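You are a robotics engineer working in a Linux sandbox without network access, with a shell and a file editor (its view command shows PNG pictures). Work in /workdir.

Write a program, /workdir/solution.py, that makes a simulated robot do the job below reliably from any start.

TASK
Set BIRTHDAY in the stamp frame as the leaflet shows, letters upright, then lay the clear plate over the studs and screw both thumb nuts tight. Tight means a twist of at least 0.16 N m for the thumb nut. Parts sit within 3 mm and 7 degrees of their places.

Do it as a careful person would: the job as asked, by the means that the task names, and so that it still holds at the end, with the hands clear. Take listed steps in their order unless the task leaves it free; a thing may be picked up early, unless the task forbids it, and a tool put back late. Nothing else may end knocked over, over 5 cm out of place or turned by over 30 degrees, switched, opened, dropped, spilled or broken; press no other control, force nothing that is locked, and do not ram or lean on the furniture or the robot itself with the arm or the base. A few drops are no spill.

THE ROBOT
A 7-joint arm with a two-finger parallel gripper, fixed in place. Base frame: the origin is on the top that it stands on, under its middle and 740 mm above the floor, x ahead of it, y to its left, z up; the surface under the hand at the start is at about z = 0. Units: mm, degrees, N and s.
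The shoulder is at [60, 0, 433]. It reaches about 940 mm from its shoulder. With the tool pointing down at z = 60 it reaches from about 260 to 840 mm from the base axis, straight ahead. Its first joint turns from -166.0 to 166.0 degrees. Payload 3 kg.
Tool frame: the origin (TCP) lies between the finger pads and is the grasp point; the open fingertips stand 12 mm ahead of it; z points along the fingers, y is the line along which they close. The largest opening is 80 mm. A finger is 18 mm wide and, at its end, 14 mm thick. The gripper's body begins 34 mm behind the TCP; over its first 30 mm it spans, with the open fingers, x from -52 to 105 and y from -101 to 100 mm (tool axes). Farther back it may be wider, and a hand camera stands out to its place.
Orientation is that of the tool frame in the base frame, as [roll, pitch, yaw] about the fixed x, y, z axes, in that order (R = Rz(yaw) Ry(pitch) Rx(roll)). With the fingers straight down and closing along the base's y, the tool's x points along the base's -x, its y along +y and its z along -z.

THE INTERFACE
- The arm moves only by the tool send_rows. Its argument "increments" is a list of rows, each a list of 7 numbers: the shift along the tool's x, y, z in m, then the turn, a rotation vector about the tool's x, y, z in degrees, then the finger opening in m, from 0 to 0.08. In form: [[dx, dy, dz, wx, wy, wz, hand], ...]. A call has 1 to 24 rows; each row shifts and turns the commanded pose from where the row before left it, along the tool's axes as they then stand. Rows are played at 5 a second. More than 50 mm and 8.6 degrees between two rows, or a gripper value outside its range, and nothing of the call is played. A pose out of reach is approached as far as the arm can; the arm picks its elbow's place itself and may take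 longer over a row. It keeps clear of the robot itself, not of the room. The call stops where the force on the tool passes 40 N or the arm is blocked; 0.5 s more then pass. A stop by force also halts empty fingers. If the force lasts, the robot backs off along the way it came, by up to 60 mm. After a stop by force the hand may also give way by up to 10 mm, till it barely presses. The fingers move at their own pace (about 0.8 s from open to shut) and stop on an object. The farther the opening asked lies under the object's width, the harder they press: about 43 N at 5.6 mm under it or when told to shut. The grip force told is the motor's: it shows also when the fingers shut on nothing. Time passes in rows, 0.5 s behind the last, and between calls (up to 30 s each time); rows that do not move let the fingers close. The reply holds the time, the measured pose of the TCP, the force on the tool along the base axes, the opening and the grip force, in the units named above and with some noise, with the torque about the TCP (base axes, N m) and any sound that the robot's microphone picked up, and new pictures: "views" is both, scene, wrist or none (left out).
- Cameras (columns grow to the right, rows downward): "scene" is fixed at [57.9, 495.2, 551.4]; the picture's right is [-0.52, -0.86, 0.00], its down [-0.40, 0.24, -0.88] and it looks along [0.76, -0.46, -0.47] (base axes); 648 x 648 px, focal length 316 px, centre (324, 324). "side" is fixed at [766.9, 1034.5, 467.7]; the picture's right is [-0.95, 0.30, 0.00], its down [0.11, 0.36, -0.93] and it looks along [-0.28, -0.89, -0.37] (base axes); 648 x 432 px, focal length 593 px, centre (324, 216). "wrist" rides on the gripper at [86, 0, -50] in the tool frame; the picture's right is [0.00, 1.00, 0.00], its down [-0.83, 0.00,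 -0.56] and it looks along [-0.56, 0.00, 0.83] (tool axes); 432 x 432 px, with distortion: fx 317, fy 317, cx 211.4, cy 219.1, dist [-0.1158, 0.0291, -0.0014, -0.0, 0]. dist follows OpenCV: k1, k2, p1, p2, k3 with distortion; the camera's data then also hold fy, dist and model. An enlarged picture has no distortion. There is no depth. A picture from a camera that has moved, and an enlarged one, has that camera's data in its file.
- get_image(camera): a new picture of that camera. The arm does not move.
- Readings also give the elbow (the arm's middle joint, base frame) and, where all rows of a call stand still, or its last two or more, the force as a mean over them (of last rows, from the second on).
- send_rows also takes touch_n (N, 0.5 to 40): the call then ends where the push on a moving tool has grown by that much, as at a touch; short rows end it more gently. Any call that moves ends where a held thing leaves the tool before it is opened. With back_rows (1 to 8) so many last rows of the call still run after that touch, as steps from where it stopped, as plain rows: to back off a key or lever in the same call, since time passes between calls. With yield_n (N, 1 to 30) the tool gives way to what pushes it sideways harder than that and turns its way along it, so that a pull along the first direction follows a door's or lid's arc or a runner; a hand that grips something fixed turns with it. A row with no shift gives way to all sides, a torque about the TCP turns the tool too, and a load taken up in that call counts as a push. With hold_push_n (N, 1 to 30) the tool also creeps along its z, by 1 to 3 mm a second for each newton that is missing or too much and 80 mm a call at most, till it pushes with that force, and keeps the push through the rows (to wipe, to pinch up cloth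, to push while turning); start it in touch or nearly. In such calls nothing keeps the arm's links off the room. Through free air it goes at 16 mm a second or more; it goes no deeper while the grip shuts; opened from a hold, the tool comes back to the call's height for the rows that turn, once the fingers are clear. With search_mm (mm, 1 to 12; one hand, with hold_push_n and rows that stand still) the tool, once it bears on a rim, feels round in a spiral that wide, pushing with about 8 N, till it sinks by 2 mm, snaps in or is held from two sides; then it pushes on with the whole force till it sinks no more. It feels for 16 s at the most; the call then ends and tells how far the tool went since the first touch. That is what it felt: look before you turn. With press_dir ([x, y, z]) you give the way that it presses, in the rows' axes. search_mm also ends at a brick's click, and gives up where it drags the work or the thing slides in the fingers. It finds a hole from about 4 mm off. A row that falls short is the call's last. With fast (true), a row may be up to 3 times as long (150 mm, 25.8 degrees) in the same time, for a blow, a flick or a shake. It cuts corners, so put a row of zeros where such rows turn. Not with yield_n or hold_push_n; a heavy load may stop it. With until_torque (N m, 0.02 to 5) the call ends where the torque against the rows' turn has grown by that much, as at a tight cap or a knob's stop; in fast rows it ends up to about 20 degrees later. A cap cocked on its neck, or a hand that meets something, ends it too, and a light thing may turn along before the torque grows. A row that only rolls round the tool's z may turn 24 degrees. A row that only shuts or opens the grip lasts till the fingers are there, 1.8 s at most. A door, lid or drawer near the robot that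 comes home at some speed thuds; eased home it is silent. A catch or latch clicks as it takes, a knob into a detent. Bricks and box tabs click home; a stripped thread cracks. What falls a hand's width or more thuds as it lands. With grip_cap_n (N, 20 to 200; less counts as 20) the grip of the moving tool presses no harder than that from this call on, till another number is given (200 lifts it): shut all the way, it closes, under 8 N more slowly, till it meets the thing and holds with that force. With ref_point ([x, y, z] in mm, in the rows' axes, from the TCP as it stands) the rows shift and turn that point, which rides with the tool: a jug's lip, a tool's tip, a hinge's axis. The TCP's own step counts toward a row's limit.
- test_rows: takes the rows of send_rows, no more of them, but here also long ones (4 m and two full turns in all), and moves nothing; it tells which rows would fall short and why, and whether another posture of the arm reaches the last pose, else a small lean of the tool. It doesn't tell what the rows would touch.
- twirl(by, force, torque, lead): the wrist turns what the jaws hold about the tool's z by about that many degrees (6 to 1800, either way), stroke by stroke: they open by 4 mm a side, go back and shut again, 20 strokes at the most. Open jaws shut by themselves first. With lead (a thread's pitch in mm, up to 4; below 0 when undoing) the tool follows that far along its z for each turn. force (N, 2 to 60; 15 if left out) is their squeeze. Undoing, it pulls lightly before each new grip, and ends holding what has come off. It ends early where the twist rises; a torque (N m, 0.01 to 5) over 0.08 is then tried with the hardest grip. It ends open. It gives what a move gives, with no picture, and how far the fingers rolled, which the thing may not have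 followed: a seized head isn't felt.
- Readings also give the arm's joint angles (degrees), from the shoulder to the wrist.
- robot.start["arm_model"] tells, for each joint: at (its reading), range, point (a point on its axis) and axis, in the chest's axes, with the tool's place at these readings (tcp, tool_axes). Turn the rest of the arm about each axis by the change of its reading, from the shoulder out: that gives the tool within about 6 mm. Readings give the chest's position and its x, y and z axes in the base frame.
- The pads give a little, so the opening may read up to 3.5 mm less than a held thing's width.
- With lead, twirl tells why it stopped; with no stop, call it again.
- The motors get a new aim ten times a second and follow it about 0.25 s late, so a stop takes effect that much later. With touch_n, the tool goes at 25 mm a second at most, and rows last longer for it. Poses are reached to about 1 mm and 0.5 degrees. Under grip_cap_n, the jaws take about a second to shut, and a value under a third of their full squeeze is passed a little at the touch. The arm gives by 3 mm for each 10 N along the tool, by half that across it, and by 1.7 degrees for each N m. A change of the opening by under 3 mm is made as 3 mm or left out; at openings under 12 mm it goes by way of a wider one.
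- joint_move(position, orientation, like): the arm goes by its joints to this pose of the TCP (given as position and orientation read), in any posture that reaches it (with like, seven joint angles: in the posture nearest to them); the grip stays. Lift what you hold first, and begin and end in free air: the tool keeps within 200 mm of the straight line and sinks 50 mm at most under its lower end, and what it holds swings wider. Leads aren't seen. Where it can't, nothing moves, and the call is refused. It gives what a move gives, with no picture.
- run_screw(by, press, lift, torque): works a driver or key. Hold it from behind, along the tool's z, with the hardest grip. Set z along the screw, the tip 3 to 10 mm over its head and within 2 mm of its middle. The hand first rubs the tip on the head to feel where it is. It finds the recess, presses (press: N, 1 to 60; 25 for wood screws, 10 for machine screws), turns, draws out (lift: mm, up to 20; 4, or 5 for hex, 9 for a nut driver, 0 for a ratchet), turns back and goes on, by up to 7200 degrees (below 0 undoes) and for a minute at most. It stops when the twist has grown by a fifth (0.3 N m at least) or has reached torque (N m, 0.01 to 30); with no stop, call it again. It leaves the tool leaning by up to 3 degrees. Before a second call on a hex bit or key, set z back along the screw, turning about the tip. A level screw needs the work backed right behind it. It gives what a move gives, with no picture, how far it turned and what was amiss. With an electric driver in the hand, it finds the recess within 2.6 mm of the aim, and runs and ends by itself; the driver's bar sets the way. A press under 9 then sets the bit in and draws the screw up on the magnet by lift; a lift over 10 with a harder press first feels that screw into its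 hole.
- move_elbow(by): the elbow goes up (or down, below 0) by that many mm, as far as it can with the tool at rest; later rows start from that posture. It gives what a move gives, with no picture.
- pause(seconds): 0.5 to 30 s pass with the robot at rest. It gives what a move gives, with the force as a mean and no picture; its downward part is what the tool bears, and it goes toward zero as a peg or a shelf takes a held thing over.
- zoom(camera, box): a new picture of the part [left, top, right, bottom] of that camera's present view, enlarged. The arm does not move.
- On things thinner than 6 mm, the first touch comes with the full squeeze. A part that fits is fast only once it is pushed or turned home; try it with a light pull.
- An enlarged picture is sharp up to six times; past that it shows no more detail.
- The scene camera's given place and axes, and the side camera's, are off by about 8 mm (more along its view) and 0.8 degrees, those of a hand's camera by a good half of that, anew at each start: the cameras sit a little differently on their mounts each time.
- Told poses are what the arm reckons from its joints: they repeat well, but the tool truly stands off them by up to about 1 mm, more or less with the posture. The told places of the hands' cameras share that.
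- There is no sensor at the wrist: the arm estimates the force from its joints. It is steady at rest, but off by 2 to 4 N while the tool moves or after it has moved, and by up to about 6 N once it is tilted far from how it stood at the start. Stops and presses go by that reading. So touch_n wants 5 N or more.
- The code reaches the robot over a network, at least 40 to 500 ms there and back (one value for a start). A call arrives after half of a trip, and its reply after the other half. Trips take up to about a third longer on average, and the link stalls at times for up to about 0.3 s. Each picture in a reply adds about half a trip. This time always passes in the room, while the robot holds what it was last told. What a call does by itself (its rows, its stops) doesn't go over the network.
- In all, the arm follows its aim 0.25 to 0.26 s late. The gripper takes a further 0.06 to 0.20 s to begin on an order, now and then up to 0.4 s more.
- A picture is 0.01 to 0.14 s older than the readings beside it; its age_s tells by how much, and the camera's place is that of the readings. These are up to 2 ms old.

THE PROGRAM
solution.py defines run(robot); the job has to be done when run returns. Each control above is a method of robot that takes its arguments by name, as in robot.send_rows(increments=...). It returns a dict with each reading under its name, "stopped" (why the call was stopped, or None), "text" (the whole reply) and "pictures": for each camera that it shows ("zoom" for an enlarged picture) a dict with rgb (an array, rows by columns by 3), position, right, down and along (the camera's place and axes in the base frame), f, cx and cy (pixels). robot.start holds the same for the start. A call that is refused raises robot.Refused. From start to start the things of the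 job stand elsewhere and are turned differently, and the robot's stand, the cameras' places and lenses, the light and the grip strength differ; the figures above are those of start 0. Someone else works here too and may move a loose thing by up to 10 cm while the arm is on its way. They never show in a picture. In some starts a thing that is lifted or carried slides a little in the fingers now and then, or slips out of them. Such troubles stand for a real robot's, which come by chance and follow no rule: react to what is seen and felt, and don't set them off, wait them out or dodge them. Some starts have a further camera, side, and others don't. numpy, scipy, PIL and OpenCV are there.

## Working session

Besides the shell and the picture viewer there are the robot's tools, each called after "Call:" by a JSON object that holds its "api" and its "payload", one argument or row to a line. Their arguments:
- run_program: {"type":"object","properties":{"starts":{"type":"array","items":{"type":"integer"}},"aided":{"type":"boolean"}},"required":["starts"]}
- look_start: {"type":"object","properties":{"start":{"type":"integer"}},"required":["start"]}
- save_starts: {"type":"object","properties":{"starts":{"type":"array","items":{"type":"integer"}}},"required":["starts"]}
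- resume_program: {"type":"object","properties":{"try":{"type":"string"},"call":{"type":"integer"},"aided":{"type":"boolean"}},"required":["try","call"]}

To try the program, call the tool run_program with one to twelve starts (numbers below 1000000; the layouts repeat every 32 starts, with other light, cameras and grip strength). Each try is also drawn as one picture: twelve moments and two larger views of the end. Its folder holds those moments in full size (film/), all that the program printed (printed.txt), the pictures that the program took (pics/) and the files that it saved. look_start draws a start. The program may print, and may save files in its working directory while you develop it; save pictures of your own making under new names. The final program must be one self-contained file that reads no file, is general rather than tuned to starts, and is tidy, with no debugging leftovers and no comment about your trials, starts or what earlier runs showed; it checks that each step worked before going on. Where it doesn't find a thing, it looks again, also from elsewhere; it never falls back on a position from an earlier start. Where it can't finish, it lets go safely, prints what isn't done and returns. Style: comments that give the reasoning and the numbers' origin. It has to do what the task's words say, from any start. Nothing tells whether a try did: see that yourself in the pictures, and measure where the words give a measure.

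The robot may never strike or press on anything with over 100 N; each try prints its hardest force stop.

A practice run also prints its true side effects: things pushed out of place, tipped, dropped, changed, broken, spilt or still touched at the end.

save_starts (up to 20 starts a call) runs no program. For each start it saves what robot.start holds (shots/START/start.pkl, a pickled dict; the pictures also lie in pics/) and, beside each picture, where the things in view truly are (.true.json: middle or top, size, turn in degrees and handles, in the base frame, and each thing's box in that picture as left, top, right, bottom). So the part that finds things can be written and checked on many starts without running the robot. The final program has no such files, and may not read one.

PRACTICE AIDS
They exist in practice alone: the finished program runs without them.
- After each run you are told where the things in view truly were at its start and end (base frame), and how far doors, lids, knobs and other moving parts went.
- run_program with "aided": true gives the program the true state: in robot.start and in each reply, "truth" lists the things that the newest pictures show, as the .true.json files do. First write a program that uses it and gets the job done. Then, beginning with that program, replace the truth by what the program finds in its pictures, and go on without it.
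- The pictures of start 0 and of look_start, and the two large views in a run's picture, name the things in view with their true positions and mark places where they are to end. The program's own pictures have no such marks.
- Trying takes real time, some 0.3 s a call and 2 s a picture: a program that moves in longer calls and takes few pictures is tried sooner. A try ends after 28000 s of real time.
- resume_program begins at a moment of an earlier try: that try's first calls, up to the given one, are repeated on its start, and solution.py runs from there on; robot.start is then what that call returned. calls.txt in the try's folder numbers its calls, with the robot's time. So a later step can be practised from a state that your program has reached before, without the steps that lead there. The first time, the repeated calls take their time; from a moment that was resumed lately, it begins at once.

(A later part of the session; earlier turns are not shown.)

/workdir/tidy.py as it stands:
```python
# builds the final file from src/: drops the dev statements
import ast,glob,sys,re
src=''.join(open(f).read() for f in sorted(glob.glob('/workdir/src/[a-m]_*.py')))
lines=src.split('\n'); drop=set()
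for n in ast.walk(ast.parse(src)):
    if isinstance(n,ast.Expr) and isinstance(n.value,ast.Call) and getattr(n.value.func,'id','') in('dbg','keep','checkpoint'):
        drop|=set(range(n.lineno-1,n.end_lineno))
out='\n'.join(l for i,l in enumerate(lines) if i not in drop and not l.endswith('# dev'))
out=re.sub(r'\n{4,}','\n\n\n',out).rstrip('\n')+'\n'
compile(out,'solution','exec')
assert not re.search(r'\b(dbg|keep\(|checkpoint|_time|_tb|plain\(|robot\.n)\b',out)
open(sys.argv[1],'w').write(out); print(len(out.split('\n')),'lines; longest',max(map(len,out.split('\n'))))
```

```bash
cd /workdir && python tidy.py solution.py && wc -l solution.py && python chk.py; sed -n 1,20p src/a_base.py; sed -n 1,59p src/b_arm.py; sed -n 260,317p src/b_arm.py; cat src/g_start.py src/l_turn.py src/m_run.py
```

```text
2845 lines; longest 132
2844 solution.py
unused local misses tried
unused local sweep done
unused local play limits
unused local misses mount
unused local nut_edges aside
unused local genexpr x
unused local wooden rim
unused local best_slide row
unused local fit_held pads
unused local free_spots yaw
unused local ways axis
unused local ways yaw
unused local slide overlap
unused local slide x
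unused local hand_poses axes
undefined []
unused ['PLATE_HOLE', 'SOCKET_SIZE', 'run']
unused methods []
"""Sets BIRTHDAY in the stamp frame, lays the clear plate over the studs and tightens both nuts."""
import collections
import functools
import itertools

import cv2
import numpy as np
from scipy.ndimage import map_coordinates
from scipy.optimize import least_squares
from scipy.spatial import KDTree
from scipy.spatial.transform import Rotation

# Lengths are in mm and angles in degrees. A pose is a 4 x 4 matrix.

# ---------------------------------------------------------------- the kit
# Sizes are measured on the parts. The frame's axes: x along the row from socket 1 to 8, y away
# from the printed numbers, origin in the middle of its top face.
FRAME_SIZE = (210.0, 44.0, 16.5)
FRAME_TOP = 28.5                    # above the table, when it sits in its holder
HOLDER_RIM, POCKET_DEPTH = 22.0, 10.0


# ---------------------------------------------------------------- the arm
SHOULDER = np.array([60.0, 0.0, 433.0])
ARM_SPAN = (232.0, 712.0)   # shoulder to wrist: 223 folded and 719 stretched, less a reserve
MAST = np.array([-155.0, 180.0])    # it rises from a rear corner of the robot's stand, to 980 mm
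UPPER_ARM, FOREARM = 326.6, 392.8
WRIST_BACK, WRIST_ASIDE = 207.0, 88.0   # the wrist's place from the TCP, by the arm model
ROLL_RANGE = (-200.0, 110.0)            # the last joint's range, less 9 degrees a side
CAMERA = np.array([86.0, 0.0, -50.0])   # in the tool's axes
DOWN = np.diag([-1.0, 1.0, -1.0])       # fingers down, camera towards the base's -x
HIGH = 380.0    # the fingers then pass over all that stands on the table; the leaflet is 265 high
OUT_OF_REACH = 'a pose was out of reach'


def azimuth(point):
    return np.degrees(np.arctan2(point[1] - SHOULDER[1], point[0] - SHOULDER[0]))


def radius(point):
    return norm(point[:2] - SHOULDER[:2])


def polar(r, angle, z):
    return np.array([*(SHOULDER[:2] + r * rot('z', angle)[:2, 0]), z])


def within(point, near, far):
    """The point, moved towards or away from the first joint's axis into that ring."""
    return polar(np.clip(radius(point), near, far), azimuth(point), point[2])


def hand(yaw, pitch=0.0):
    """The tool's axes: the camera looks towards `yaw`; `pitch` swings the fingers to its side."""
    return rot('z', yaw) @ DOWN @ rot('y', pitch)


def lean_and_roll(T):
    """Splits the tool's axes into a lean from the vertical and about the last joint's angle."""
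    axis = np.cross(-UP, T[:3, 2])
    lean = unit(axis) * np.degrees(np.arctan2(norm(axis), -T[2, 2]))
    yaw = yaw_of(rotvec(-lean) @ T[:3, :3] @ DOWN)
    # The gap in the joint's range lies round 135 degrees.
    return lean, wrap(azimuth(T[:3, 3]) - yaw, -225.0)


def wrist_of(T):
    """Where the wrist is when it stands aside towards the shoulder, as in a long reach."""
    axis = T[:3, 2]
    back = T[:3, 3] - WRIST_BACK * axis
    # Close to the base the offset still points at the first joint's axis, not up.
    aim = np.array([*SHOULDER[:2], back[2] + 0.25 * (SHOULDER[2] - back[2])]) - back
    return back + WRIST_ASIDE * unit(aim - (aim @ axis) * axis)


def nominal_joints(T):
    """About the joint angles for this pose with the elbow at its top."""
    wrist = wrist_of(T)
    span = np.clip(norm(wrist - SHOULDER), 100, 719)
    @property
    def twisted(self):
        """Where the wrist is about straight, rolls of the hand go into the forearm and stay there."""
        angles = self.reply['joint angles']
        return abs(angles[2]) > 80 or abs(angles[4]) > (80 if tilt_of(self.T) < 10 else 125)

    def tool_at(self, angles):
        """The tool's pose at these joint angles."""
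        model = self.robot.start['arm_model']
        return linkage(model, angles) @ inv(linkage(model, self.reply['joint angles'])) @ self.T

    def bend(self, angles):
        """Goes by rows along the way that the tool takes when the joints turn evenly to these angles."""
        return self.play([self.tool_at(q) for q in np.linspace(self.reply['joint angles'], angles, 17)[1:]])

    def joint_move(self, T, like):
        """Returns False where the robot finds no way."""
        orientation = Rotation.from_matrix(T[:3, :3]).as_euler('xyz', degrees=True)
        try:
            self.note(self.robot.joint_move(position=T[:3, 3].tolist(), orientation=orientation.tolist(),
                                            like=[float(q) for q in like]))
        except self.robot.Refused:
            dbg('REFUSED', T[:3, 3])
            return False
        self.aim = self.T
        return True

    def climb(self, height):
        """Takes the hand up to that height at least. Returns whether it got near it."""
        top = reachable(at_height(self.aim, max(self.aim[2, 3], height)))
        if not self.straight(top, 35) and self.stop == OUT_OF_REACH and self.T[2, 3] < height - 40:
            # Joints of the wrist are at their stops. They are eased off a little while the first
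            # four lift the hand, which then leans.
            now = np.array(self.reply['joint angles'])
            low, high = np.transpose(self.robot.start['arm_model']['range']) + [[5], [-5]]
            eased = np.clip(now, low + 5, high - 5)
            fit = least_squares(lambda q: np.r_[(self.tool_at(np.r_[q, eased[4:]]) - top)[:3, 3], 0.5 * (q - now[:4])],
                                eased[:4], bounds=(low[:4], high[:4]))
            dbg('HOIST', now, fit.x)
            self.bend(np.r_[fit.x, eased[4:]])
        return self.T[2, 3] > height - 40

    def untwist(self, T, height):
        """Changes to the plain posture `height` mm up, over the pose T if it can. On that way the hand
        may swing 200 mm aside and 50 mm down."""
        for P in (T, plain_pose(self.T), plain_pose(T)) if self.climb(height) else ():
            P = reachable(at_height(P, max(P[2, 3], height)))
            if self.joint_move(P, nominal_joints(P)):
                return

    def grip(self, opening, **options):
        return self.play([self.aim], opening, **options)

    def settle(self):
        if not self.settled:
            self.note(self.robot.pause(seconds=0.5))
            self.settled = True



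# ---------------------------------------------------------------- getting to know the place
# Postures that lead the forearm up the far side of the mast, over its top and down on the near
# side. They keep the links 50 mm off it, and high up within 540 mm of the first joint's axis.
OVER_THE_MAST = [(23, -84, 62, 124, -7, 99, 102), (43, -69, 29, 89, 36, 48, 102), (56, -55, 18, 80, 23, 51, 71),
                 (60, -33, 7, 83, 12, 59, 36), (60, -5, 0, 110, 0, 70, 0)]


def behind_mast(arm):
    """Whether the arm is hooked round the mast. The forearm ends 90 mm aside, on the sixth joint's axis."""
    model = arm.robot.start['arm_model']
    end = SHOULDER * UP + model['point'][5] + 90 * np.array(model['axis'][5])
    elbow = np.array(arm.reply['elbow'][:2])
    forearm = apply(linkage(model, arm.reply['joint angles'][:5]), end)[:2] - elbow
    return forearm[1] > 0 and np.linalg.det([forearm, MAST - elbow]) < 0


def take_off(arm):
    """Lifts the hand over everything. The elbow may start far aside, where it would soon meet the
    robot's body."""
    for angles in OVER_THE_MAST if behind_mast(arm) else ():
        if not arm.joint_move(arm.tool_at(angles), angles) and not arm.bend(angles) and arm.stop != OUT_OF_REACH:
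            raise Trouble('the arm cannot get round its mast (%s)' % arm.stop)
    arm.climb(HIGH)
    if abs(arm.reply['joint angles'][2]) > 25:
        arm.untwist(plain_pose(arm.T), HIGH)


def frame_sightings(arm):
    """Likely places of the frame, each with the camera and picture that show it."""
    found = [(score, name, view, T) for name, picture in arm.robot.start['pictures'].items()
             for view in [View(picture)] for score, T in frame_candidates(view)]
    for _, name, view, T in sorted(found, key=lambda f: -f[0])[:5]:
        yield name, view, T
    # The hand starts near the job. It looks all round from there, then from nearer the base.
    start = within(arm.T[:3, 3], 380, 520)
    for spot in (start, within(start, 380, 380)):
        spot[2] = HIGH
        take_off(arm)
        for roll in (0, 55, 105, -55, -110, -160):
            if not arm.swing(pose(spot, hand(azimuth(spot) - roll))) and norm(arm.T[:3, 3] - spot) > 150:
                break
            view = arm.picture()
            for _, T in frame_candidates(view)[:2]:
                yield 'wrist', view, T
            # The arm may have been in the fixed camera's way.
            if roll in (105, -160):
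                view = View(arm.robot.get_image(camera='scene')['pictures']['scene'])
                for _, T in frame_candidates(view)[:2]:
                    yield 'scene', view, T


def calibrate(arm, frame):
    """Measures the hand camera's mounting on the frame's sockets, and returns the frame's pose or None.

    The told mounting is off by some 5 mm and half a degree; a peg has 0.5 mm of play."""
    views = []
    for roll, distance, slant in ((0, 240, 35), (85, 200, 25), (0, 140, 30), (-90, 150, 30),
                                  (-170, 200, 20), (-90, 260, 35)):
        if not arm.swing(vantage(frame[:3, 3], roll, distance, slant), 2):
            continue
        view = arm.zoom(apply(frame, [(-70, 0, 0), (70, 0, 0)]), 22)
        match = view and match_sockets(view, frame, 14, 3)
        if match is not None:
            views.append((view, match))
    if len(views) < 4:
        return None
    frame, mount, miss = fit_mount(views, frame)
    if miss > 0.5 or norm(mount[:3, 3]) > 25 or norm(turn_between(np.eye(4), mount)) > 3:
        return None
    arm.mount = mount
    dbg('FRAME', frame[:3, 3], yaw_of(frame), 'mount', arm.mount[:3, 3], turn_between(np.eye(4), arm.mount), 'miss', miss, len(views))
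    for view, _ in views:
        view.T = view.told @ arm.mount
    return numbers_in_front([view for view, _ in views], frame)


def find_frame(arm):
    """The frame's pose. Each sighting is checked in an enlargement, and then from close by."""
    for name, view, guess in frame_sightings(arm):
        box = view.box_round(apply(guess, [(-110, 0, 0), (110, 0, 0)]), 35)
        if box is None or name == 'wrist' and norm(view.told[:3, 3] - (arm.T @ arm.camera)[:3, 3]) > 5:
            continue
        T = match_sockets(View(arm.robot.zoom(camera=name, box=box)['pictures']['zoom']), guess, 40, 6)
        dbg('sighting', name, guess[:3, 3], T if T is None else T[:3, 3])
        if T is None:
            continue
        take_off(arm)
        over = vantage(T[:3, 3], 0, 300, 22)
        arm.swing(reachable(at_height(over, HIGH)), 0)
        if not arm.swing(over) and norm((arm.T - over)[:3, 3]) > 150:
            continue
        view = arm.zoom(apply(T, [(-110, 0, 0), (110, 0, 0)]), 50)
        T = view and match_sockets(view, T, 60, 9)
        T = None if T is None else calibrate(arm, at_height(T, FRAME_TOP))
        if T is not None:
            return T
    raise Trouble('the stamp frame is not to be seen')


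# ---------------------------------------------------------------- turning the frame round
def slide_to_wall(arm, way, most):
    """Moves the held frame sideways till it touches its holder, and eases off."""
    arm.play([shifted(arm.aim, way * s) for s in np.arange(0.6, most, 0.6)], touch_n=6)
    dbg('   wall', arm.T[:3, 3], arm.reply['wrist_force'], bool(arm.stop))
    arm.play([shifted(arm.aim, -0.3 * way)])


def lower_into_holder(bench, seat):
    """The pocket has 0.5 mm of play on a length of 210, which is finer than the camera. So one corner
    dips in well clear of the walls and feels its way to both; then the frame is levelled about it."""
    arm, frame = bench.arm, bench.frame
    # Dipping the end that is nearer to the base leans the hand outward, which helps its reach.
    end = -np.sign(seat[:2, 0] @ (seat[:2, 3] - SHOULDER[:2]))
    side = -np.sign(seat[:2, 1] @ (seat[:2, 3] - SHOULDER[:2])) or 1
    corner = np.array(FRAME_SIZE) * (end / 2, side / 2, -1)
    along, across = end * seat[:3, 0], side * seat[:3, 1]

    def tool(at, pitch, roll):
        axes = seat[:3, :3] @ rot('y', end * pitch) @ rot('x', -side * roll)
        return pose(at - axes @ corner, axes) @ inv(frame.held)

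    # Tilted by 2.5 and 9 degrees and 5 mm deep, the frame's other edges clear the rim by 2 mm.
    at = apply(seat, corner) - 4 * along - 3 * across + (POCKET_DEPTH - 5) * UP
    if not arm.trim(tool(at + 14 * UP, 2.5, 9), 0.4) or arm.feel_down(14, 8, (7, 14)) < 11:
        raise Trouble('the frame met the rim of its holder')
    slide_to_wall(arm, along, 9)
    slide_to_wall(arm, across, 7.5)
    at = apply(arm.aim @ frame.held, corner)
    dbg('   corner', (at - apply(seat, corner)) @ seat[:3, :3])
    arm.play([tool(at, 2.5, roll) for roll in (7.5, 6, 4.5, 3, 1.5, 0)] + [tool(at, pitch, 0) for pitch in (2, 1.5, 1, 0.5, 0)],
             touch_n=12)
    arm.feel_down(8, 7, (0, 8))
    height = (arm.T @ frame.held - seat)[2, 3]
    dbg('   lowered', height, arm.reply['wrist_force'])
    if height > 2.5:
        raise Trouble('the frame stays %.0f mm over the floor of its holder' % height)


def turn_frame(bench, seat):
    """Lifts the frame out of its holder and puts it back the other way round, at `seat`."""
    arm, frame = bench.arm, bench.frame
    goals = [Place(0, seat)]
    end = carry(bench, fetch(bench, frame, goals), goals, 35)
    lower_into_holder(bench, seat)
    let_go(bench, end.opening)
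    bench.put(frame, seat)
    arm.rise(frame.hover)
    for _ in looks(bench, seat[:3, 3], 220):
        T = bench.read_frame(seat)
        if T is not None and abs((T - seat)[2, 3]) < 2 and norm((T - seat)[:3, 3]) < 4:
            return
    bench.put(frame, T)
    raise Trouble('the frame does not sit in its holder')


# ---------------------------------------------------------------- the job
def is_reversed(bench):
    return bench.frame.T[:2, 0] @ bench.home[:2, 0] < 0


def reverse_frame(bench):
    """Brings the frame's far end within reach, or puts it back as it was."""
    insist(bench, turn_frame, bench.home if is_reversed(bench) else bench.home @ flat(0, 0, 0, 180))


def set_word(bench):
    """Sets the pegs from the nearer end on, so that each has one neighbour at most. Then it reads
    them all again, since the fingers may have upset that neighbour."""
    order = sorted((range(8), range(7, -1, -1)), key=lambda ks: radius(socket(bench.frame.T, ks[0])[:3, 3]))[0]
    for _ in range(3):
        for k in order:
            if k in bench.filled:
                continue
            places = peg_places(bench.frame.T, k)
            way = Planner(bench.room, bench.pegs[k]).cheapest(places, places)
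            dbg('SOCKET', k, way and round(way.end.cost, 1))
            if len(bench.filled) >= 3 and (way is None or way.end.cost > 2.5) \
                    and radius(places[0].T[:3, 3]) > radius(bench.home[:3, 3]):
                checkpoint(bench, 'before turn')
                reverse_frame(bench)
            insist(bench, set_peg, k)
        bench.travel(bench.viewpoint(bench.frame.T[:3, 3], 220, 0))
        upset = [k for k in order if not peg_is_seated(bench, k)]
        if not upset:
            return
        for k in upset:
            bench.mount(bench.pegs[k], None)
    raise Trouble('the pegs do not stay in their sockets')


def screw_nuts(bench):
    """The nearer nut comes first: it holds the plate, should the frame have to be turned round."""
    def seat(x):
        return bench.frame.T @ pose((x, 0, NUT_TOP))

    for nut, x in zip(bench.nuts, sorted((-STUD_X, STUD_X), key=lambda x: radius(seat(x)[:3, 3]))):
        if bench.started and strokes(bench, nut, seat(x)) is None:
            reverse_frame(bench)
            checkpoint(bench, 'turned')
        twist = insist(bench, screw_nut, nut, x)
        print('The %s is tight: the pads slipped on it at about %.2f N m.' % (nut.name, twist))
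        checkpoint(bench, 'nut')
    if is_reversed(bench):
        reverse_frame(bench)


def withdraw(arm, bench):
    """Leaves the hand empty and high over the work."""
    if bench and bench.load:
        try:
            recover(bench)
        except Trouble:
            # It is set down where it is, on whatever is under it.
            arm.feel_down(arm.T[2, 3], 6)
    arm.grip(max(arm.opening, arm.gap + 8 * (arm.opening == 0)))
    arm.climb(200)


def run(robot):
    arm, bench = Arm(robot), None
    steps = [('set the word', set_word), ('lay the plate', lambda bench: insist(bench, lay_plate)),
             ('tighten both nuts', screw_nuts)]
    try:
        bench = Bench(arm, find_frame(arm))
        bench.survey()
        while steps:
            checkpoint(bench, steps[0][0])
            steps[0][1](bench)
            steps.pop(0)
        print('%s is set, the plate is on and both nuts are tight.' % WORD)
    except (Trouble, ValueError, robot.Refused) as trouble:
        dbg(_tb.format_exc())
        print('Not done: %s. The reason: %s.' % (', '.join(name for name, _ in steps), trouble))
    finally:
        withdraw(arm, bench)
```

```bash
cd /workdir && cp solution.py final_060.py && grep -nE "dbg|checkpoint|keep\(|_time|_tb|open\(|truth|start [0-9]|run [0-9]" solution.py
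```

```text
(no output)
```

Call:
{"api": "run_program", "payload": {
  "starts": [88,89,90,91,92,93,94,95,96,97,98,99]
}}

```text
start 88: the program ran to its end; ended at 1149 s after 779 calls; force stops 0; side effects: none; picture: runs/060_start88/film.png
truly, at the start (base frame, mm): teal letter peg middle [369.0, 167.0, 17.0], turned 18.0 degrees; red letter peg middle [392.0, 279.0, 17.0], turned -100.0 degrees; pink letter peg middle [567.0, 136.0, 17.0], turned -144.0 degrees; green letter peg middle [415.0, 448.0, 17.0], turned 65.0 degrees; purple letter peg middle [708.0, 419.0, 17.0], turned 49.0 degrees; yellow letter peg middle [449.0, 157.0, 17.0], turned 147.0 degrees; orange letter peg middle [528.0, 392.0, 17.0], turned -138.0 degrees; blue letter peg middle [770.0, 244.0, 17.0], turned -83.0 degrees; clear clamp plate middle [663.0, 125.0, 21.0], turned -135.0 degrees; thumb nut middle [432.0, -24.0, 7.0], turned -73.0 degrees; thumb nut middle [386.0, -76.0, 7.0], turned 38.0 degrees; brown letter peg middle [636.0, 343.0, 23.0], turned -135.0 degrees; grey letter peg middle [654.0, 268.0, 23.0], turned -135.0 degrees; letter rack middle [631.0, 292.0, 9.0], turned -135.0 degrees; stamp frame middle [444.0, 83.0, 34.0], turned -135.0 degrees; clamp board middle [624.0, 86.0, 9.0], turned -135.0 degrees
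truly, at the end (base frame, mm): teal letter peg middle [438.0, 77.0, 25.0], turned -135.0 degrees; red letter peg middle [486.0, 125.0, 25.0], turned -135.0 degrees; pink letter peg middle [401.0, 41.0, 25.0], turned -135.0 degrees; green letter peg middle [450.0, 89.0, 25.0], turned -135.0 degrees; purple letter peg middle [414.0, 53.0, 25.0], turned -135.0 degrees; yellow letter peg middle [462.0, 101.0, 25.0], turned -135.0 degrees; orange letter peg middle [474.0, 113.0, 25.0], turned -135.0 degrees; blue letter peg middle [426.0, 65.0, 25.0], turned -135.0 degrees; clear clamp plate middle [444.0, 82.0, 44.0], turned -135.0 degrees; thumb nut middle [383.0, 23.0, 54.0], turned -91.0 degrees; thumb nut middle [505.0, 144.0, 54.0], turned -15.0 degrees; stamp frame middle [444.0, 83.0, 34.0], turned -135.0 degrees; clamp board middle [624.0, 86.0, 9.0], turned -135.0 degrees; grey letter peg middle [654.0, 268.0, 23.0], turned -135.0 degrees; letter rack middle [631.0, 292.0, 9.0], turned -135.0 degrees; brown letter peg middle [636.0, 343.0, 23.0], turned -135.0 degrees
The first nut is tight: the pads slipped on it at about 0.25 N m.
The second nut is tight: the pads slipped on it at about 0.25 N m.
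BIRTHDAY is set, the plate is on and both nuts are tight.

start 89: the program ran to its end; ended at 1062 s after 676 calls; force stops 0; side effects: none; picture: runs/060_start89/film.png
truly, at the start (base frame, mm): teal letter peg middle [382.0, 232.0, 17.0], turned 122.0 degrees; red letter peg middle [418.0, 194.0, 17.0], turned -87.0 degrees; pink letter peg middle [509.0, 343.0, 17.0], turned 97.0 degrees; green letter peg middle [487.0, 447.0, 17.0], turned -177.0 degrees; purple letter peg middle [472.0, 319.0, 17.0], turned 149.0 degrees; yellow letter peg middle [51.0, 367.0, 17.0], turned -111.0 degrees; orange letter peg middle [554.0, 307.0, 17.0], turned -3.0 degrees; blue letter peg middle [516.0, 699.0, 17.0], turned -70.0 degrees; clear clamp plate middle [265.0, 488.0, 21.0], turned 49.0 degrees; thumb nut middle [161.0, 357.0, 7.0], turned 90.0 degrees; thumb nut middle [375.0, 562.0, 16.0], turned -16.0 degrees; grey letter peg middle [265.0, 368.0, 23.0], turned 45.0 degrees; brown letter peg middle [283.0, 293.0, 23.0], turned 45.0 degrees; letter rack middle [288.0, 345.0, 9.0], turned 45.0 degrees; clamp board middle [301.0, 530.0, 9.0], turned 49.0 degrees; birthday stamp leaflet middle [213.0, 700.0, 133.0], turned 43.0 degrees
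truly, at the end (base frame, mm): teal letter peg middle [481.0, 559.0, 25.0], turned 45.0 degrees; red letter peg middle [433.0, 511.0, 25.0], turned 45.0 degrees; pink letter peg middle [517.0, 595.0, 25.0], turned 45.0 degrees; green letter peg middle [469.0, 547.0, 25.0], turned 45.0 degrees; purple letter peg middle [505.0, 583.0, 25.0], turned 45.0 degrees; yellow letter peg middle [457.0, 535.0, 25.0], turned 45.0 degrees; orange letter peg middle [445.0, 523.0, 25.0], turned 45.0 degrees; blue letter peg middle [493.0, 571.0, 25.0], turned 45.0 degrees; clear clamp plate middle [475.0, 554.0, 44.0], turned 44.0 degrees; thumb nut middle [536.0, 614.0, 54.0], turned 144.0 degrees; thumb nut middle [414.0, 493.0, 54.0], turned 4.0 degrees; stamp frame middle [475.0, 553.0, 34.0], turned 45.0 degrees; green brush head middle [599.0, 861.0, 34.0], turned -135.0 degrees; brush stand middle [716.0, 794.0, 20.0], turned 45.0 degrees; clamp board middle [301.0, 530.0, 9.0], turned 49.0 degrees; red brush head middle [633.0, 895.0, 34.0], turned -135.0 degrees
The first nut is tight: the pads slipped on it at about 0.26 N m.
The second nut is tight: the pads slipped on it at about 0.25 N m.
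BIRTHDAY is set, the plate is on and both nuts are tight.

start 90: the program ran to its end; ended at 1204 s after 805 calls; force stops 0; side effects: none; picture: runs/060_start90/film.png
truly, at the start (base frame, mm): teal letter peg middle [357.0, 719.0, 17.0], turned 87.0 degrees; red letter peg middle [40.0, 578.0, 17.0], turned -87.0 degrees; pink letter peg middle [267.0, 687.0, 17.0], turned -11.0 degrees; green letter peg middle [242.0, 773.0, 17.0], turned -86.0 degrees; purple letter peg middle [240.0, 645.0, 17.0], turned -116.0 degrees; yellow letter peg middle [64.0, 324.0, 17.0], turned -99.0 degrees; orange letter peg middle [277.0, 286.0, 17.0], turned 146.0 degrees; blue letter peg middle [426.0, 757.0, 17.0], turned 107.0 degrees; clear clamp plate middle [330.0, 558.0, 21.0], turned -90.0 degrees; thumb nut middle [395.0, 466.0, 7.0], turned 171.0 degrees; thumb nut middle [274.0, 228.0, 7.0], turned 36.0 degrees; brown letter peg middle [89.0, 703.0, 23.0], turned -98.0 degrees; letter rack middle [117.0, 659.0, 9.0], turned -98.0 degrees; grey letter peg middle [150.0, 655.0, 23.0], turned -98.0 degrees; stamp frame middle [205.0, 373.0, 34.0], turned -90.0 degrees
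truly, at the end (base frame, mm): teal letter peg middle [205.0, 364.0, 25.0], turned -90.0 degrees; red letter peg middle [205.0, 432.0, 25.0], turned -90.0 degrees; pink letter peg middle [205.0, 313.0, 25.0], turned -90.0 degrees; green letter peg middle [205.0, 381.0, 25.0], turned -90.0 degrees; purple letter peg middle [205.0, 330.0, 25.0], turned -90.0 degrees; yellow letter peg middle [205.0, 398.0, 25.0], turned -90.0 degrees; orange letter peg middle [205.0, 415.0, 25.0], turned -90.0 degrees; blue letter peg middle [205.0, 347.0, 25.0], turned -90.0 degrees; clear clamp plate middle [206.0, 373.0, 44.0], turned -90.0 degrees; thumb nut middle [205.0, 458.0, 54.0], turned -148.0 degrees; thumb nut middle [205.0, 286.0, 54.0], turned 77.0 degrees; stamp frame middle [205.0, 372.0, 34.0], turned -90.0 degrees; clamp board middle [330.0, 503.0, 9.0], turned -90.0 degrees; grey letter peg middle [150.0, 655.0, 23.0], turned -98.0 degrees; letter rack middle [117.0, 659.0, 9.0], turned -98.0 degrees; brown letter peg middle [89.0, 703.0, 23.0], turned -98.0 degrees
The first nut is tight: the pads slipped on it at about 0.23 N m.
The second nut is tight: the pads slipped on it at about 0.23 N m.
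BIRTHDAY is set, the plate is on and both nuts are tight.

start 91: the program ran to its end; ended at 1147 s after 775 calls; force stops 0; side effects: none; picture: runs/060_start91/film.png
truly, at the start (base frame, mm): teal letter peg middle [21.0, 626.0, 17.0], turned 77.0 degrees; red letter peg middle [358.0, 626.0, 17.0], turned -51.0 degrees; pink letter peg middle [135.0, 662.0, 17.0], turned -80.0 degrees; green letter peg middle [102.0, 618.0, 17.0], turned 7.0 degrees; purple letter peg middle [148.0, 606.0, 17.0], turned -159.0 degrees; yellow letter peg middle [304.0, 588.0, 17.0], turned -90.0 degrees; orange letter peg middle [398.0, 635.0, 17.0], turned -168.0 degrees; blue letter peg middle [109.0, 355.0, 17.0], turned 14.0 degrees; clear clamp plate middle [380.0, 458.0, 21.0], turned -90.0 degrees; thumb nut middle [141.0, 418.0, 7.0], turned -107.0 degrees; thumb nut middle [348.0, 151.0, 7.0], turned -126.0 degrees
truly, at the end (base frame, mm): teal letter peg middle [255.0, 264.0, 25.0], turned -90.0 degrees; red letter peg middle [255.0, 332.0, 25.0], turned -90.0 degrees; pink letter peg middle [255.0, 213.0, 25.0], turned -91.0 degrees; green letter peg middle [255.0, 282.0, 25.0], turned -90.0 degrees; purple letter peg middle [254.0, 230.0, 25.0], turned -90.0 degrees; yellow letter peg middle [255.0, 299.0, 25.0], turned -90.0 degrees; orange letter peg middle [255.0, 316.0, 25.0], turned -90.0 degrees; blue letter peg middle [255.0, 247.0, 25.0], turned -90.0 degrees; clear clamp plate middle [255.0, 273.0, 44.0], turned -90.0 degrees; thumb nut middle [255.0, 187.0, 54.0], turned -75.0 degrees; thumb nut middle [255.0, 359.0, 54.0], turned -79.0 degrees; stamp frame middle [255.0, 273.0, 34.0], turned -90.0 degrees; clamp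 board middle [380.0, 403.0, 9.0], turned -90.0 degrees; grey letter peg middle [273.0, 553.0, 23.0], turned -90.0 degrees; letter rack middle [240.0, 553.0, 9.0], turned -90.0 degrees; brown letter peg middle [207.0, 593.0, 23.0], turned -90.0 degrees
The first nut is tight: the pads slipped on it at about 0.23 N m.
The second nut is tight: the pads slipped on it at about 0.22 N m.
BIRTHDAY is set, the plate is on and both nuts are tight.

start 92: the program ran to its end; ended at 1386 s after 872 calls; force stops 0; side effects: none; picture: runs/060_start92/film.png
truly, at the start (base frame, mm): teal letter peg middle [434.0, -47.0, 17.0], turned -31.0 degrees; red letter peg middle [492.0, -42.0, 17.0], turned -169.0 degrees; pink letter peg middle [352.0, 167.0, 17.0], turned 83.0 degrees; green letter peg middle [462.0, -123.0, 17.0], turned 59.0 degrees; purple letter peg middle [624.0, -69.0, 17.0], turned 111.0 degrees; yellow letter peg middle [435.0, 235.0, 17.0], turned -145.0 degrees; orange letter peg middle [557.0, 165.0, 17.0], turned 107.0 degrees; blue letter peg middle [874.0, 208.0, 17.0], turned -70.0 degrees; clear clamp plate middle [593.0, 230.0, 21.0], turned 0.0 degrees; thumb nut middle [777.0, 213.0, 16.0], turned -114.0 degrees; thumb nut middle [693.0, 28.0, 7.0], turned -179.0 degrees; brown letter peg middle [458.0, 57.0, 23.0], turned 0.0 degrees; grey letter peg middle [498.0, 123.0, 23.0], turned 0.0 degrees; letter rack middle [498.0, 90.0, 9.0], turned 0.0 degrees; clamp board middle [648.0, 230.0, 9.0], turned 0.0 degrees; stamp frame middle [778.0, 105.0, 34.0], turned 0.0 degrees
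truly, at the end (base frame, mm): teal letter peg middle [786.0, 105.0, 25.0], turned 0.0 degrees; red letter peg middle [718.0, 105.0, 25.0], turned 0.0 degrees; pink letter peg middle [837.0, 104.0, 25.0], turned 0.0 degrees; green letter peg middle [769.0, 105.0, 25.0], turned 0.0 degrees; purple letter peg middle [820.0, 104.0, 25.0], turned 0.0 degrees; yellow letter peg middle [752.0, 105.0, 25.0], turned 0.0 degrees; orange letter peg middle [735.0, 105.0, 25.0], turned 0.0 degrees; blue letter peg middle [803.0, 105.0, 25.0], turned 0.0 degrees; clear clamp plate middle [778.0, 104.0, 44.0], turned 180.0 degrees; thumb nut middle [863.0, 104.0, 54.0], turned 135.0 degrees; thumb nut middle [691.0, 105.0, 54.0], turned 122.0 degrees; stamp frame middle [777.0, 105.0, 34.0], turned 0.0 degrees; green brush head middle [1083.0, 235.0, 34.0], turned 180.0 degrees; brush stand middle [1118.0, 105.0, 20.0], turned 0.0 degrees; clamp board middle [648.0, 230.0, 9.0], turned 0.0 degrees; red brush head middle [1130.0, 235.0, 34.0], turned 180.0 degrees
The first nut is tight: the pads slipped on it at about 0.28 N m.
The second nut is tight: the pads slipped on it at about 0.28 N m.
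BIRTHDAY is set, the plate is on and both nuts are tight.

start 93: the program ran to its end; ended at 1178 s after 728 calls; force stops 0; side effects: none; picture: runs/060_start93/film.png
truly, at the start (base frame, mm): teal letter peg middle [210.0, 361.0, 17.0], turned -63.0 degrees; red letter peg middle [194.0, 422.0, 17.0], turned 47.0 degrees; pink letter peg middle [592.0, 204.0, 17.0], turned -168.0 degrees; green letter peg middle [540.0, 196.0, 17.0], turned 52.0 degrees; purple letter peg middle [614.0, 259.0, 17.0], turned 83.0 degrees; yellow letter peg middle [668.0, 481.0, 17.0], turned -82.0 degrees; orange letter peg middle [573.0, 339.0, 17.0], turned 57.0 degrees; blue letter peg middle [293.0, 368.0, 17.0], turned -127.0 degrees; clear clamp plate middle [417.0, 513.0, 21.0], turned 42.0 degrees; thumb nut middle [575.0, 643.0, 16.0], turned 146.0 degrees; thumb nut middle [681.0, 288.0, 7.0], turned -140.0 degrees; grey letter peg middle [406.0, 368.0, 23.0], turned 45.0 degrees; brown letter peg middle [425.0, 293.0, 23.0], turned 45.0 degrees; letter rack middle [430.0, 345.0, 9.0], turned 45.0 degrees; clamp board middle [458.0, 549.0, 9.0], turned 42.0 degrees; birthday stamp leaflet middle [372.0, 730.0, 133.0], turned 39.0 degrees
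truly, at the end (base frame, mm): teal letter peg middle [623.0, 559.0, 25.0], turned 45.0 degrees; red letter peg middle [575.0, 511.0, 25.0], turned 45.0 degrees; pink letter peg middle [660.0, 595.0, 25.0], turned 45.0 degrees; green letter peg middle [611.0, 547.0, 25.0], turned 45.0 degrees; purple letter peg middle [648.0, 583.0, 25.0], turned 45.0 degrees; yellow letter peg middle [599.0, 535.0, 25.0], turned 45.0 degrees; orange letter peg middle [587.0, 523.0, 25.0], turned 45.0 degrees; blue letter peg middle [636.0, 571.0, 25.0], turned 45.0 degrees; clear clamp plate middle [617.0, 553.0, 44.0], turned 45.0 degrees; thumb nut middle [678.0, 614.0, 54.0], turned -27.0 degrees; thumb nut middle [556.0, 492.0, 54.0], turned -128.0 degrees; stamp frame middle [617.0, 553.0, 34.0], turned 45.0 degrees; clamp board middle [458.0, 549.0, 9.0], turned 42.0 degrees; birthday stamp leaflet middle [372.0, 730.0, 133.0], turned 39.0 degrees; grey letter peg middle [406.0, 368.0, 23.0], turned 45.0 degrees; letter rack middle [430.0, 345.0, 9.0], turned 45.0 degrees
The first nut is tight: the pads slipped on it at about 0.26 N m.
The second nut is tight: the pads slipped on it at about 0.30 N m.
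BIRTHDAY is set, the plate is on and both nuts are tight.

start 94: the program ran to its end; ended at 1310 s after 768 calls; force stops 0; side effects: none; picture: runs/060_start94/film.png
truly, at the start (base frame, mm): teal letter peg middle [303.0, 752.0, 17.0], turned 67.0 degrees; red letter peg middle [14.0, 409.0, 17.0], turned -143.0 degrees; pink letter peg middle [400.0, 678.0, 17.0], turned -122.0 degrees; green letter peg middle [115.0, 486.0, 17.0], turned -24.0 degrees; purple letter peg middle [314.0, 689.0, 17.0], turned 45.0 degrees; yellow letter peg middle [38.0, 677.0, 17.0], turned 173.0 degrees; orange letter peg middle [23.0, 615.0, 17.0], turned -64.0 degrees; blue letter peg middle [255.0, 301.0, 17.0], turned -1.0 degrees; clear clamp plate middle [330.0, 508.0, 21.0], turned -90.0 degrees; thumb nut middle [385.0, 371.0, 7.0], turned 159.0 degrees; thumb nut middle [370.0, 180.0, 7.0], turned -137.0 degrees; birthday stamp leaflet middle [519.0, 355.0, 133.0], turned -91.0 degrees; green brush head middle [335.0, 17.0, 34.0], turned 90.0 degrees; stamp frame middle [205.0, 323.0, 34.0], turned -90.0 degrees; red brush head middle [335.0, -30.0, 34.0], turned 90.0 degrees; clamp board middle [330.0, 453.0, 9.0], turned -90.0 degrees
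truly, at the end (base frame, mm): teal letter peg middle [204.0, 314.0, 25.0], turned -90.0 degrees; red letter peg middle [205.0, 382.0, 25.0], turned -90.0 degrees; pink letter peg middle [204.0, 263.0, 25.0], turned -90.0 degrees; green letter peg middle [205.0, 331.0, 25.0], turned -90.0 degrees; purple letter peg middle [204.0, 280.0, 25.0], turned -90.0 degrees; yellow letter peg middle [205.0, 348.0, 25.0], turned -91.0 degrees; orange letter peg middle [205.0, 365.0, 25.0], turned -90.0 degrees; blue letter peg middle [204.0, 297.0, 25.0], turned -90.0 degrees; clear clamp plate middle [204.0, 323.0, 44.0], turned -90.0 degrees; thumb nut middle [204.0, 237.0, 54.0], turned 43.0 degrees; thumb nut middle [205.0, 409.0, 54.0], turned -102.0 degrees; stamp frame middle [205.0, 323.0, 34.0], turned -90.0 degrees; clamp board middle [330.0, 453.0, 9.0], turned -90.0 degrees; grey letter peg middle [223.0, 603.0, 23.0], turned -90.0 degrees; letter rack middle [190.0, 603.0, 9.0], turned -90.0 degrees; brown letter peg middle [157.0, 643.0, 23.0], turned -90.0 degrees
The first nut is tight: the pads slipped on it at about 0.27 N m.
The second nut is tight: the pads slipped on it at about 0.28 N m.
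BIRTHDAY is set, the plate is on and both nuts are tight.

start 95: the program ran to its end; ended at 1282 s after 810 calls; force stops 0; side effects: none; picture: runs/060_start95/film.png
truly, at the start (base frame, mm): teal letter peg middle [155.0, 703.0, 17.0], turned -110.0 degrees; red letter peg middle [101.0, 362.0, 17.0], turned 43.0 degrees; pink letter peg middle [202.0, 693.0, 17.0], turned -48.0 degrees; green letter peg middle [53.0, 377.0, 17.0], turned -136.0 degrees; purple letter peg middle [408.0, 648.0, 17.0], turned 124.0 degrees; yellow letter peg middle [170.0, 402.0, 17.0], turned 123.0 degrees; orange letter peg middle [98.0, 636.0, 17.0], turned -143.0 degrees; blue letter peg middle [308.0, 408.0, 17.0], turned 120.0 degrees; clear clamp plate middle [385.0, 464.0, 21.0], turned -90.0 degrees; thumb nut middle [171.0, 306.0, 7.0], turned 9.0 degrees; thumb nut middle [351.0, 189.0, 7.0], turned 147.0 degrees; birthday stamp leaflet middle [542.0, 419.0, 133.0], turned -89.0 degrees; clamp board middle [385.0, 409.0, 9.0], turned -90.0 degrees; stamp frame middle [255.0, 273.0, 34.0], turned -90.0 degrees; grey letter peg middle [273.0, 553.0, 23.0], turned -90.0 degrees; letter rack middle [240.0, 553.0, 9.0], turned -90.0 degrees
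truly, at the end (base frame, mm): teal letter peg middle [255.0, 264.0, 25.0], turned -90.0 degrees; red letter peg middle [255.0, 332.0, 25.0], turned -90.0 degrees; pink letter peg middle [255.0, 213.0, 25.0], turned -90.0 degrees; green letter peg middle [255.0, 282.0, 25.0], turned -90.0 degrees; purple letter peg middle [255.0, 230.0, 25.0], turned -89.0 degrees; yellow letter peg middle [255.0, 299.0, 25.0], turned -91.0 degrees; orange letter peg middle [255.0, 315.0, 25.0], turned -90.0 degrees; blue letter peg middle [255.0, 247.0, 25.0], turned -90.0 degrees; clear clamp plate middle [254.0, 274.0, 44.0], turned -90.0 degrees; thumb nut middle [255.0, 187.0, 54.0], turned 69.0 degrees; thumb nut middle [255.0, 359.0, 54.0], turned 155.0 degrees; stamp frame middle [255.0, 273.0, 34.0], turned -90.0 degrees; clamp board middle [385.0, 409.0, 9.0], turned -90.0 degrees; grey letter peg middle [273.0, 553.0, 23.0], turned -90.0 degrees; letter rack middle [240.0, 553.0, 9.0], turned -90.0 degrees; brown letter peg middle [207.0, 593.0, 23.0], turned -90.0 degrees
The first nut is tight: the pads slipped on it at about 0.26 N m.
The second nut is tight: the pads slipped on it at about 0.26 N m.
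BIRTHDAY is set, the plate is on and both nuts are tight.

start 96: the program ran to its end; ended at 1317 s after 790 calls; force stops 0; side effects: none; picture: runs/060_start96/film.png
truly, at the start (base frame, mm): teal letter peg middle [847.0, 283.0, 17.0], turned 136.0 degrees; red letter peg middle [853.0, 228.0, 17.0], turned -176.0 degrees; pink letter peg middle [674.0, 459.0, 17.0], turned 179.0 degrees; green letter peg middle [790.0, 189.0, 17.0], turned -31.0 degrees; purple letter peg middle [727.0, 193.0, 17.0], turned 21.0 degrees; yellow letter peg middle [475.0, 306.0, 17.0], turned -20.0 degrees; orange letter peg middle [495.0, 351.0, 17.0], turned -50.0 degrees; blue letter peg middle [530.0, 421.0, 17.0], turned -137.0 degrees; clear clamp plate middle [606.0, 88.0, 21.0], turned -133.0 degrees; thumb nut middle [488.0, -91.0, 16.0], turned -128.0 degrees; thumb nut middle [657.0, 27.0, 7.0], turned 111.0 degrees; brown letter peg middle [636.0, 343.0, 23.0], turned -135.0 degrees; letter rack middle [631.0, 292.0, 9.0], turned -135.0 degrees; grey letter peg middle [654.0, 268.0, 23.0], turned -135.0 degrees; stamp frame middle [444.0, 83.0, 34.0], turned -135.0 degrees; clamp board middle [568.0, 48.0, 9.0], turned -133.0 degrees
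truly, at the end (base frame, mm): teal letter peg middle [438.0, 78.0, 25.0], turned -135.0 degrees; red letter peg middle [486.0, 125.0, 25.0], turned -135.0 degrees; pink letter peg middle [402.0, 41.0, 25.0], turned -135.0 degrees; green letter peg middle [450.0, 89.0, 25.0], turned -135.0 degrees; purple letter peg middle [414.0, 53.0, 25.0], turned -135.0 degrees; yellow letter peg middle [462.0, 102.0, 25.0], turned -135.0 degrees; orange letter peg middle [474.0, 113.0, 25.0], turned -135.0 degrees; blue letter peg middle [426.0, 66.0, 25.0], turned -135.0 degrees; clear clamp plate middle [444.0, 83.0, 44.0], turned -135.0 degrees; thumb nut middle [383.0, 23.0, 54.0], turned 139.0 degrees; thumb nut middle [505.0, 144.0, 54.0], turned 167.0 degrees; stamp frame middle [444.0, 83.0, 34.0], turned -135.0 degrees; clamp board middle [568.0, 48.0, 9.0], turned -133.0 degrees; grey letter peg middle [654.0, 268.0, 23.0], turned -135.0 degrees; letter rack middle [631.0, 292.0, 9.0], turned -135.0 degrees; brown letter peg middle [636.0, 343.0, 23.0], turned -135.0 degrees
The first nut is tight: the pads slipped on it at about 0.28 N m.
The second nut is tight: the pads slipped on it at about 0.27 N m.
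BIRTHDAY is set, the plate is on and both nuts are tight.

start 97: the program ran to its end; ended at 1357 s after 904 calls; force stops 0; side effects: none; picture: runs/060_start97/film.png
truly, at the start (base frame, mm): teal letter peg middle [675.0, 315.0, 17.0], turned 36.0 degrees; red letter peg middle [398.0, 333.0, 17.0], turned -150.0 degrees; pink letter peg middle [696.0, 289.0, 17.0], turned -148.0 degrees; green letter peg middle [456.0, 514.0, 17.0], turned -23.0 degrees; purple letter peg middle [594.0, 455.0, 17.0], turned -68.0 degrees; yellow letter peg middle [397.0, 245.0, 17.0], turned 101.0 degrees; orange letter peg middle [612.0, 246.0, 17.0], turned -64.0 degrees; blue letter peg middle [444.0, 435.0, 17.0], turned 157.0 degrees; clear clamp plate middle [592.0, 125.0, 21.0], turned -135.0 degrees; thumb nut middle [298.0, -64.0, 7.0], turned 59.0 degrees; thumb nut middle [602.0, 49.0, 7.0], turned -76.0 degrees; stamp frame middle [373.0, 83.0, 34.0], turned -135.0 degrees; clamp board middle [553.0, 87.0, 9.0], turned -135.0 degrees; grey letter peg middle [580.0, 271.0, 23.0], turned -134.0 degrees; letter rack middle [556.0, 294.0, 9.0], turned -134.0 degrees; brown letter peg middle [560.0, 345.0, 23.0], turned -134.0 degrees
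truly, at the end (base frame, mm): teal letter peg middle [367.0, 77.0, 25.0], turned -135.0 degrees; red letter peg middle [416.0, 126.0, 25.0], turned -135.0 degrees; pink letter peg middle [331.0, 42.0, 25.0], turned -135.0 degrees; green letter peg middle [379.0, 90.0, 25.0], turned -136.0 degrees; purple letter peg middle [343.0, 54.0, 25.0], turned -135.0 degrees; yellow letter peg middle [391.0, 102.0, 25.0], turned -135.0 degrees; orange letter peg middle [404.0, 114.0, 25.0], turned -135.0 degrees; blue letter peg middle [355.0, 66.0, 25.0], turned -135.0 degrees; clear clamp plate middle [375.0, 83.0, 44.0], turned -135.0 degrees; thumb nut middle [434.0, 144.0, 54.0], turned 131.0 degrees; thumb nut middle [312.0, 23.0, 54.0], turned 169.0 degrees; stamp frame middle [373.0, 83.0, 34.0], turned -135.0 degrees; clamp board middle [553.0, 86.0, 9.0], turned -135.0 degrees; grey letter peg middle [580.0, 271.0, 23.0], turned -134.0 degrees; letter rack middle [556.0, 294.0, 9.0], turned -134.0 degrees; brown letter peg middle [560.0, 345.0, 23.0], turned -134.0 degrees
The first nut is tight: the pads slipped on it at about 0.24 N m.
The second nut is tight: the pads slipped on it at about 0.24 N m.
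BIRTHDAY is set, the plate is on and both nuts are tight.

start 98: the program ran to its end; ended at 1321 s after 865 calls; force stops 0; side effects: none; picture: runs/060_start98/film.png
truly, at the start (base frame, mm): teal letter peg middle [126.0, 404.0, 17.0], turned -120.0 degrees; red letter peg middle [34.0, 476.0, 17.0], turned 39.0 degrees; pink letter peg middle [5.0, 634.0, 17.0], turned 36.0 degrees; green letter peg middle [76.0, 686.0, 17.0], turned 122.0 degrees; purple letter peg middle [281.0, 701.0, 17.0], turned -38.0 degrees; yellow letter peg middle [257.0, 600.0, 17.0], turned 178.0 degrees; orange letter peg middle [96.0, 338.0, 17.0], turned 120.0 degrees; blue letter peg middle [124.0, 474.0, 10.0], turned 2.0 degrees; clear clamp plate middle [319.0, 506.0, 21.0], turned -90.0 degrees; thumb nut middle [310.0, 211.0, 7.0], turned -46.0 degrees; thumb nut middle [284.0, 508.0, 16.0], turned -79.0 degrees; stamp frame middle [205.0, 323.0, 34.0], turned -90.0 degrees; brown letter peg middle [157.0, 643.0, 23.0], turned -90.0 degrees; letter rack middle [190.0, 603.0, 9.0], turned -90.0 degrees; grey letter peg middle [223.0, 603.0, 23.0], turned -90.0 degrees; clamp board middle [319.0, 451.0, 9.0], turned -90.0 degrees
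truly, at the end (base frame, mm): teal letter peg middle [205.0, 315.0, 25.0], turned -90.0 degrees; red letter peg middle [205.0, 382.0, 25.0], turned -90.0 degrees; pink letter peg middle [205.0, 264.0, 25.0], turned -90.0 degrees; green letter peg middle [205.0, 332.0, 25.0], turned -90.0 degrees; purple letter peg middle [204.0, 281.0, 25.0], turned -90.0 degrees; yellow letter peg middle [205.0, 349.0, 25.0], turned -90.0 degrees; orange letter peg middle [205.0, 365.0, 25.0], turned -90.0 degrees; blue letter peg middle [204.0, 298.0, 25.0], turned -90.0 degrees; clear clamp plate middle [204.0, 323.0, 44.0], turned -90.0 degrees; thumb nut middle [205.0, 409.0, 54.0], turned -29.0 degrees; thumb nut middle [204.0, 237.0, 54.0], turned -8.0 degrees; stamp frame middle [205.0, 323.0, 34.0], turned -90.0 degrees; clamp board middle [319.0, 451.0, 9.0], turned -90.0 degrees; grey letter peg middle [223.0, 603.0, 23.0], turned -90.0 degrees; letter rack middle [190.0, 603.0, 9.0], turned -90.0 degrees; birthday stamp leaflet middle [481.0, 369.0, 133.0], turned -90.0 degrees
The first nut is tight: the pads slipped on it at about 0.27 N m.
The second nut is tight: the pads slipped on it at about 0.26 N m.
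BIRTHDAY is set, the plate is on and both nuts are tight.

start 99: the program ran to its end; ended at 1100 s after 653 calls; force stops 0; side effects: none; picture: runs/060_start99/film.png
truly, at the start (base frame, mm): teal letter peg middle [412.0, 191.0, 17.0], turned -145.0 degrees; red letter peg middle [159.0, 307.0, 17.0], turned 47.0 degrees; pink letter peg middle [193.0, 260.0, 17.0], turned -58.0 degrees; green letter peg middle [475.0, 349.0, 17.0], turned 72.0 degrees; purple letter peg middle [506.0, 176.0, 17.0], turned -107.0 degrees; yellow letter peg middle [226.0, 188.0, 17.0], turned 159.0 degrees; orange letter peg middle [530.0, 292.0, 17.0], turned 137.0 degrees; blue letter peg middle [631.0, 281.0, 17.0], turned 94.0 degrees; clear clamp plate middle [305.0, 423.0, 21.0], turned 45.0 degrees; thumb nut middle [523.0, 366.0, 7.0], turned 25.0 degrees; thumb nut middle [542.0, 639.0, 7.0], turned -67.0 degrees; brown letter peg middle [354.0, 222.0, 23.0], turned 45.0 degrees; letter rack middle [359.0, 274.0, 9.0], turned 45.0 degrees; grey letter peg middle [335.0, 297.0, 23.0], turned 45.0 degrees
truly, at the end (base frame, mm): teal letter peg middle [552.0, 489.0, 25.0], turned 45.0 degrees; red letter peg middle [504.0, 441.0, 25.0], turned 45.0 degrees; pink letter peg middle [588.0, 525.0, 25.0], turned 45.0 degrees; green letter peg middle [540.0, 477.0, 25.0], turned 45.0 degrees; purple letter peg middle [576.0, 513.0, 25.0], turned 45.0 degrees; yellow letter peg middle [528.0, 465.0, 25.0], turned 45.0 degrees; orange letter peg middle [516.0, 453.0, 25.0], turned 45.0 degrees; blue letter peg middle [564.0, 501.0, 25.0], turned 45.0 degrees; clear clamp plate middle [546.0, 483.0, 44.0], turned 45.0 degrees; thumb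 nut middle [485.0, 422.0, 54.0], turned 48.0 degrees; thumb nut middle [607.0, 543.0, 54.0], turned -120.0 degrees; stamp frame middle [546.0, 483.0, 34.0], turned 45.0 degrees; green brush head middle [670.0, 791.0, 34.0], turned -135.0 degrees; brush stand middle [787.0, 723.0, 20.0], turned 45.0 degrees; clamp board middle [344.0, 462.0, 9.0], turned 45.0 degrees; red brush head middle [703.0, 824.0, 34.0], turned -135.0 degrees
The first nut is tight: the pads slipped on it at about 0.30 N m.
The second nut is tight: the pads slipped on it at about 0.29 N m.
BIRTHDAY is set, the plate is on and both nuts are tight.
```

```bash
cd /workdir && ls runs/060_start98 runs/060_start98/film | head -30; python - <<'E'
import cv2, numpy as np, glob, os
t=[]
for s in range(88,100):
    Z=sorted(glob.glob(f'runs/060_start{s}/pics/*_zoom.png'),key=lambda f:int(os.path.basename(f).split('_')[0]))
    print(s,len(Z),end='; ')
E
grep -il "crack\|thud" runs/060_start*/*.txt
```

```text
runs/060_start98:
calls.txt
film
film.png
pics
printed.txt
solution.py

runs/060_start98/film:
00_0s.png
01_48s.png
02_84s.png
03_144s.png
04_202s.png
05_313s.png
06_435s.png
07_637s.png
08_749s.png
09_923s.png
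10_1081s.png
11_1321s.png
88 75; 89 80; 90 82; 91 79; 92 96; 93 85; 94 79; 95 78; 96 78; 97 99; 98 92; 99 81; 
```

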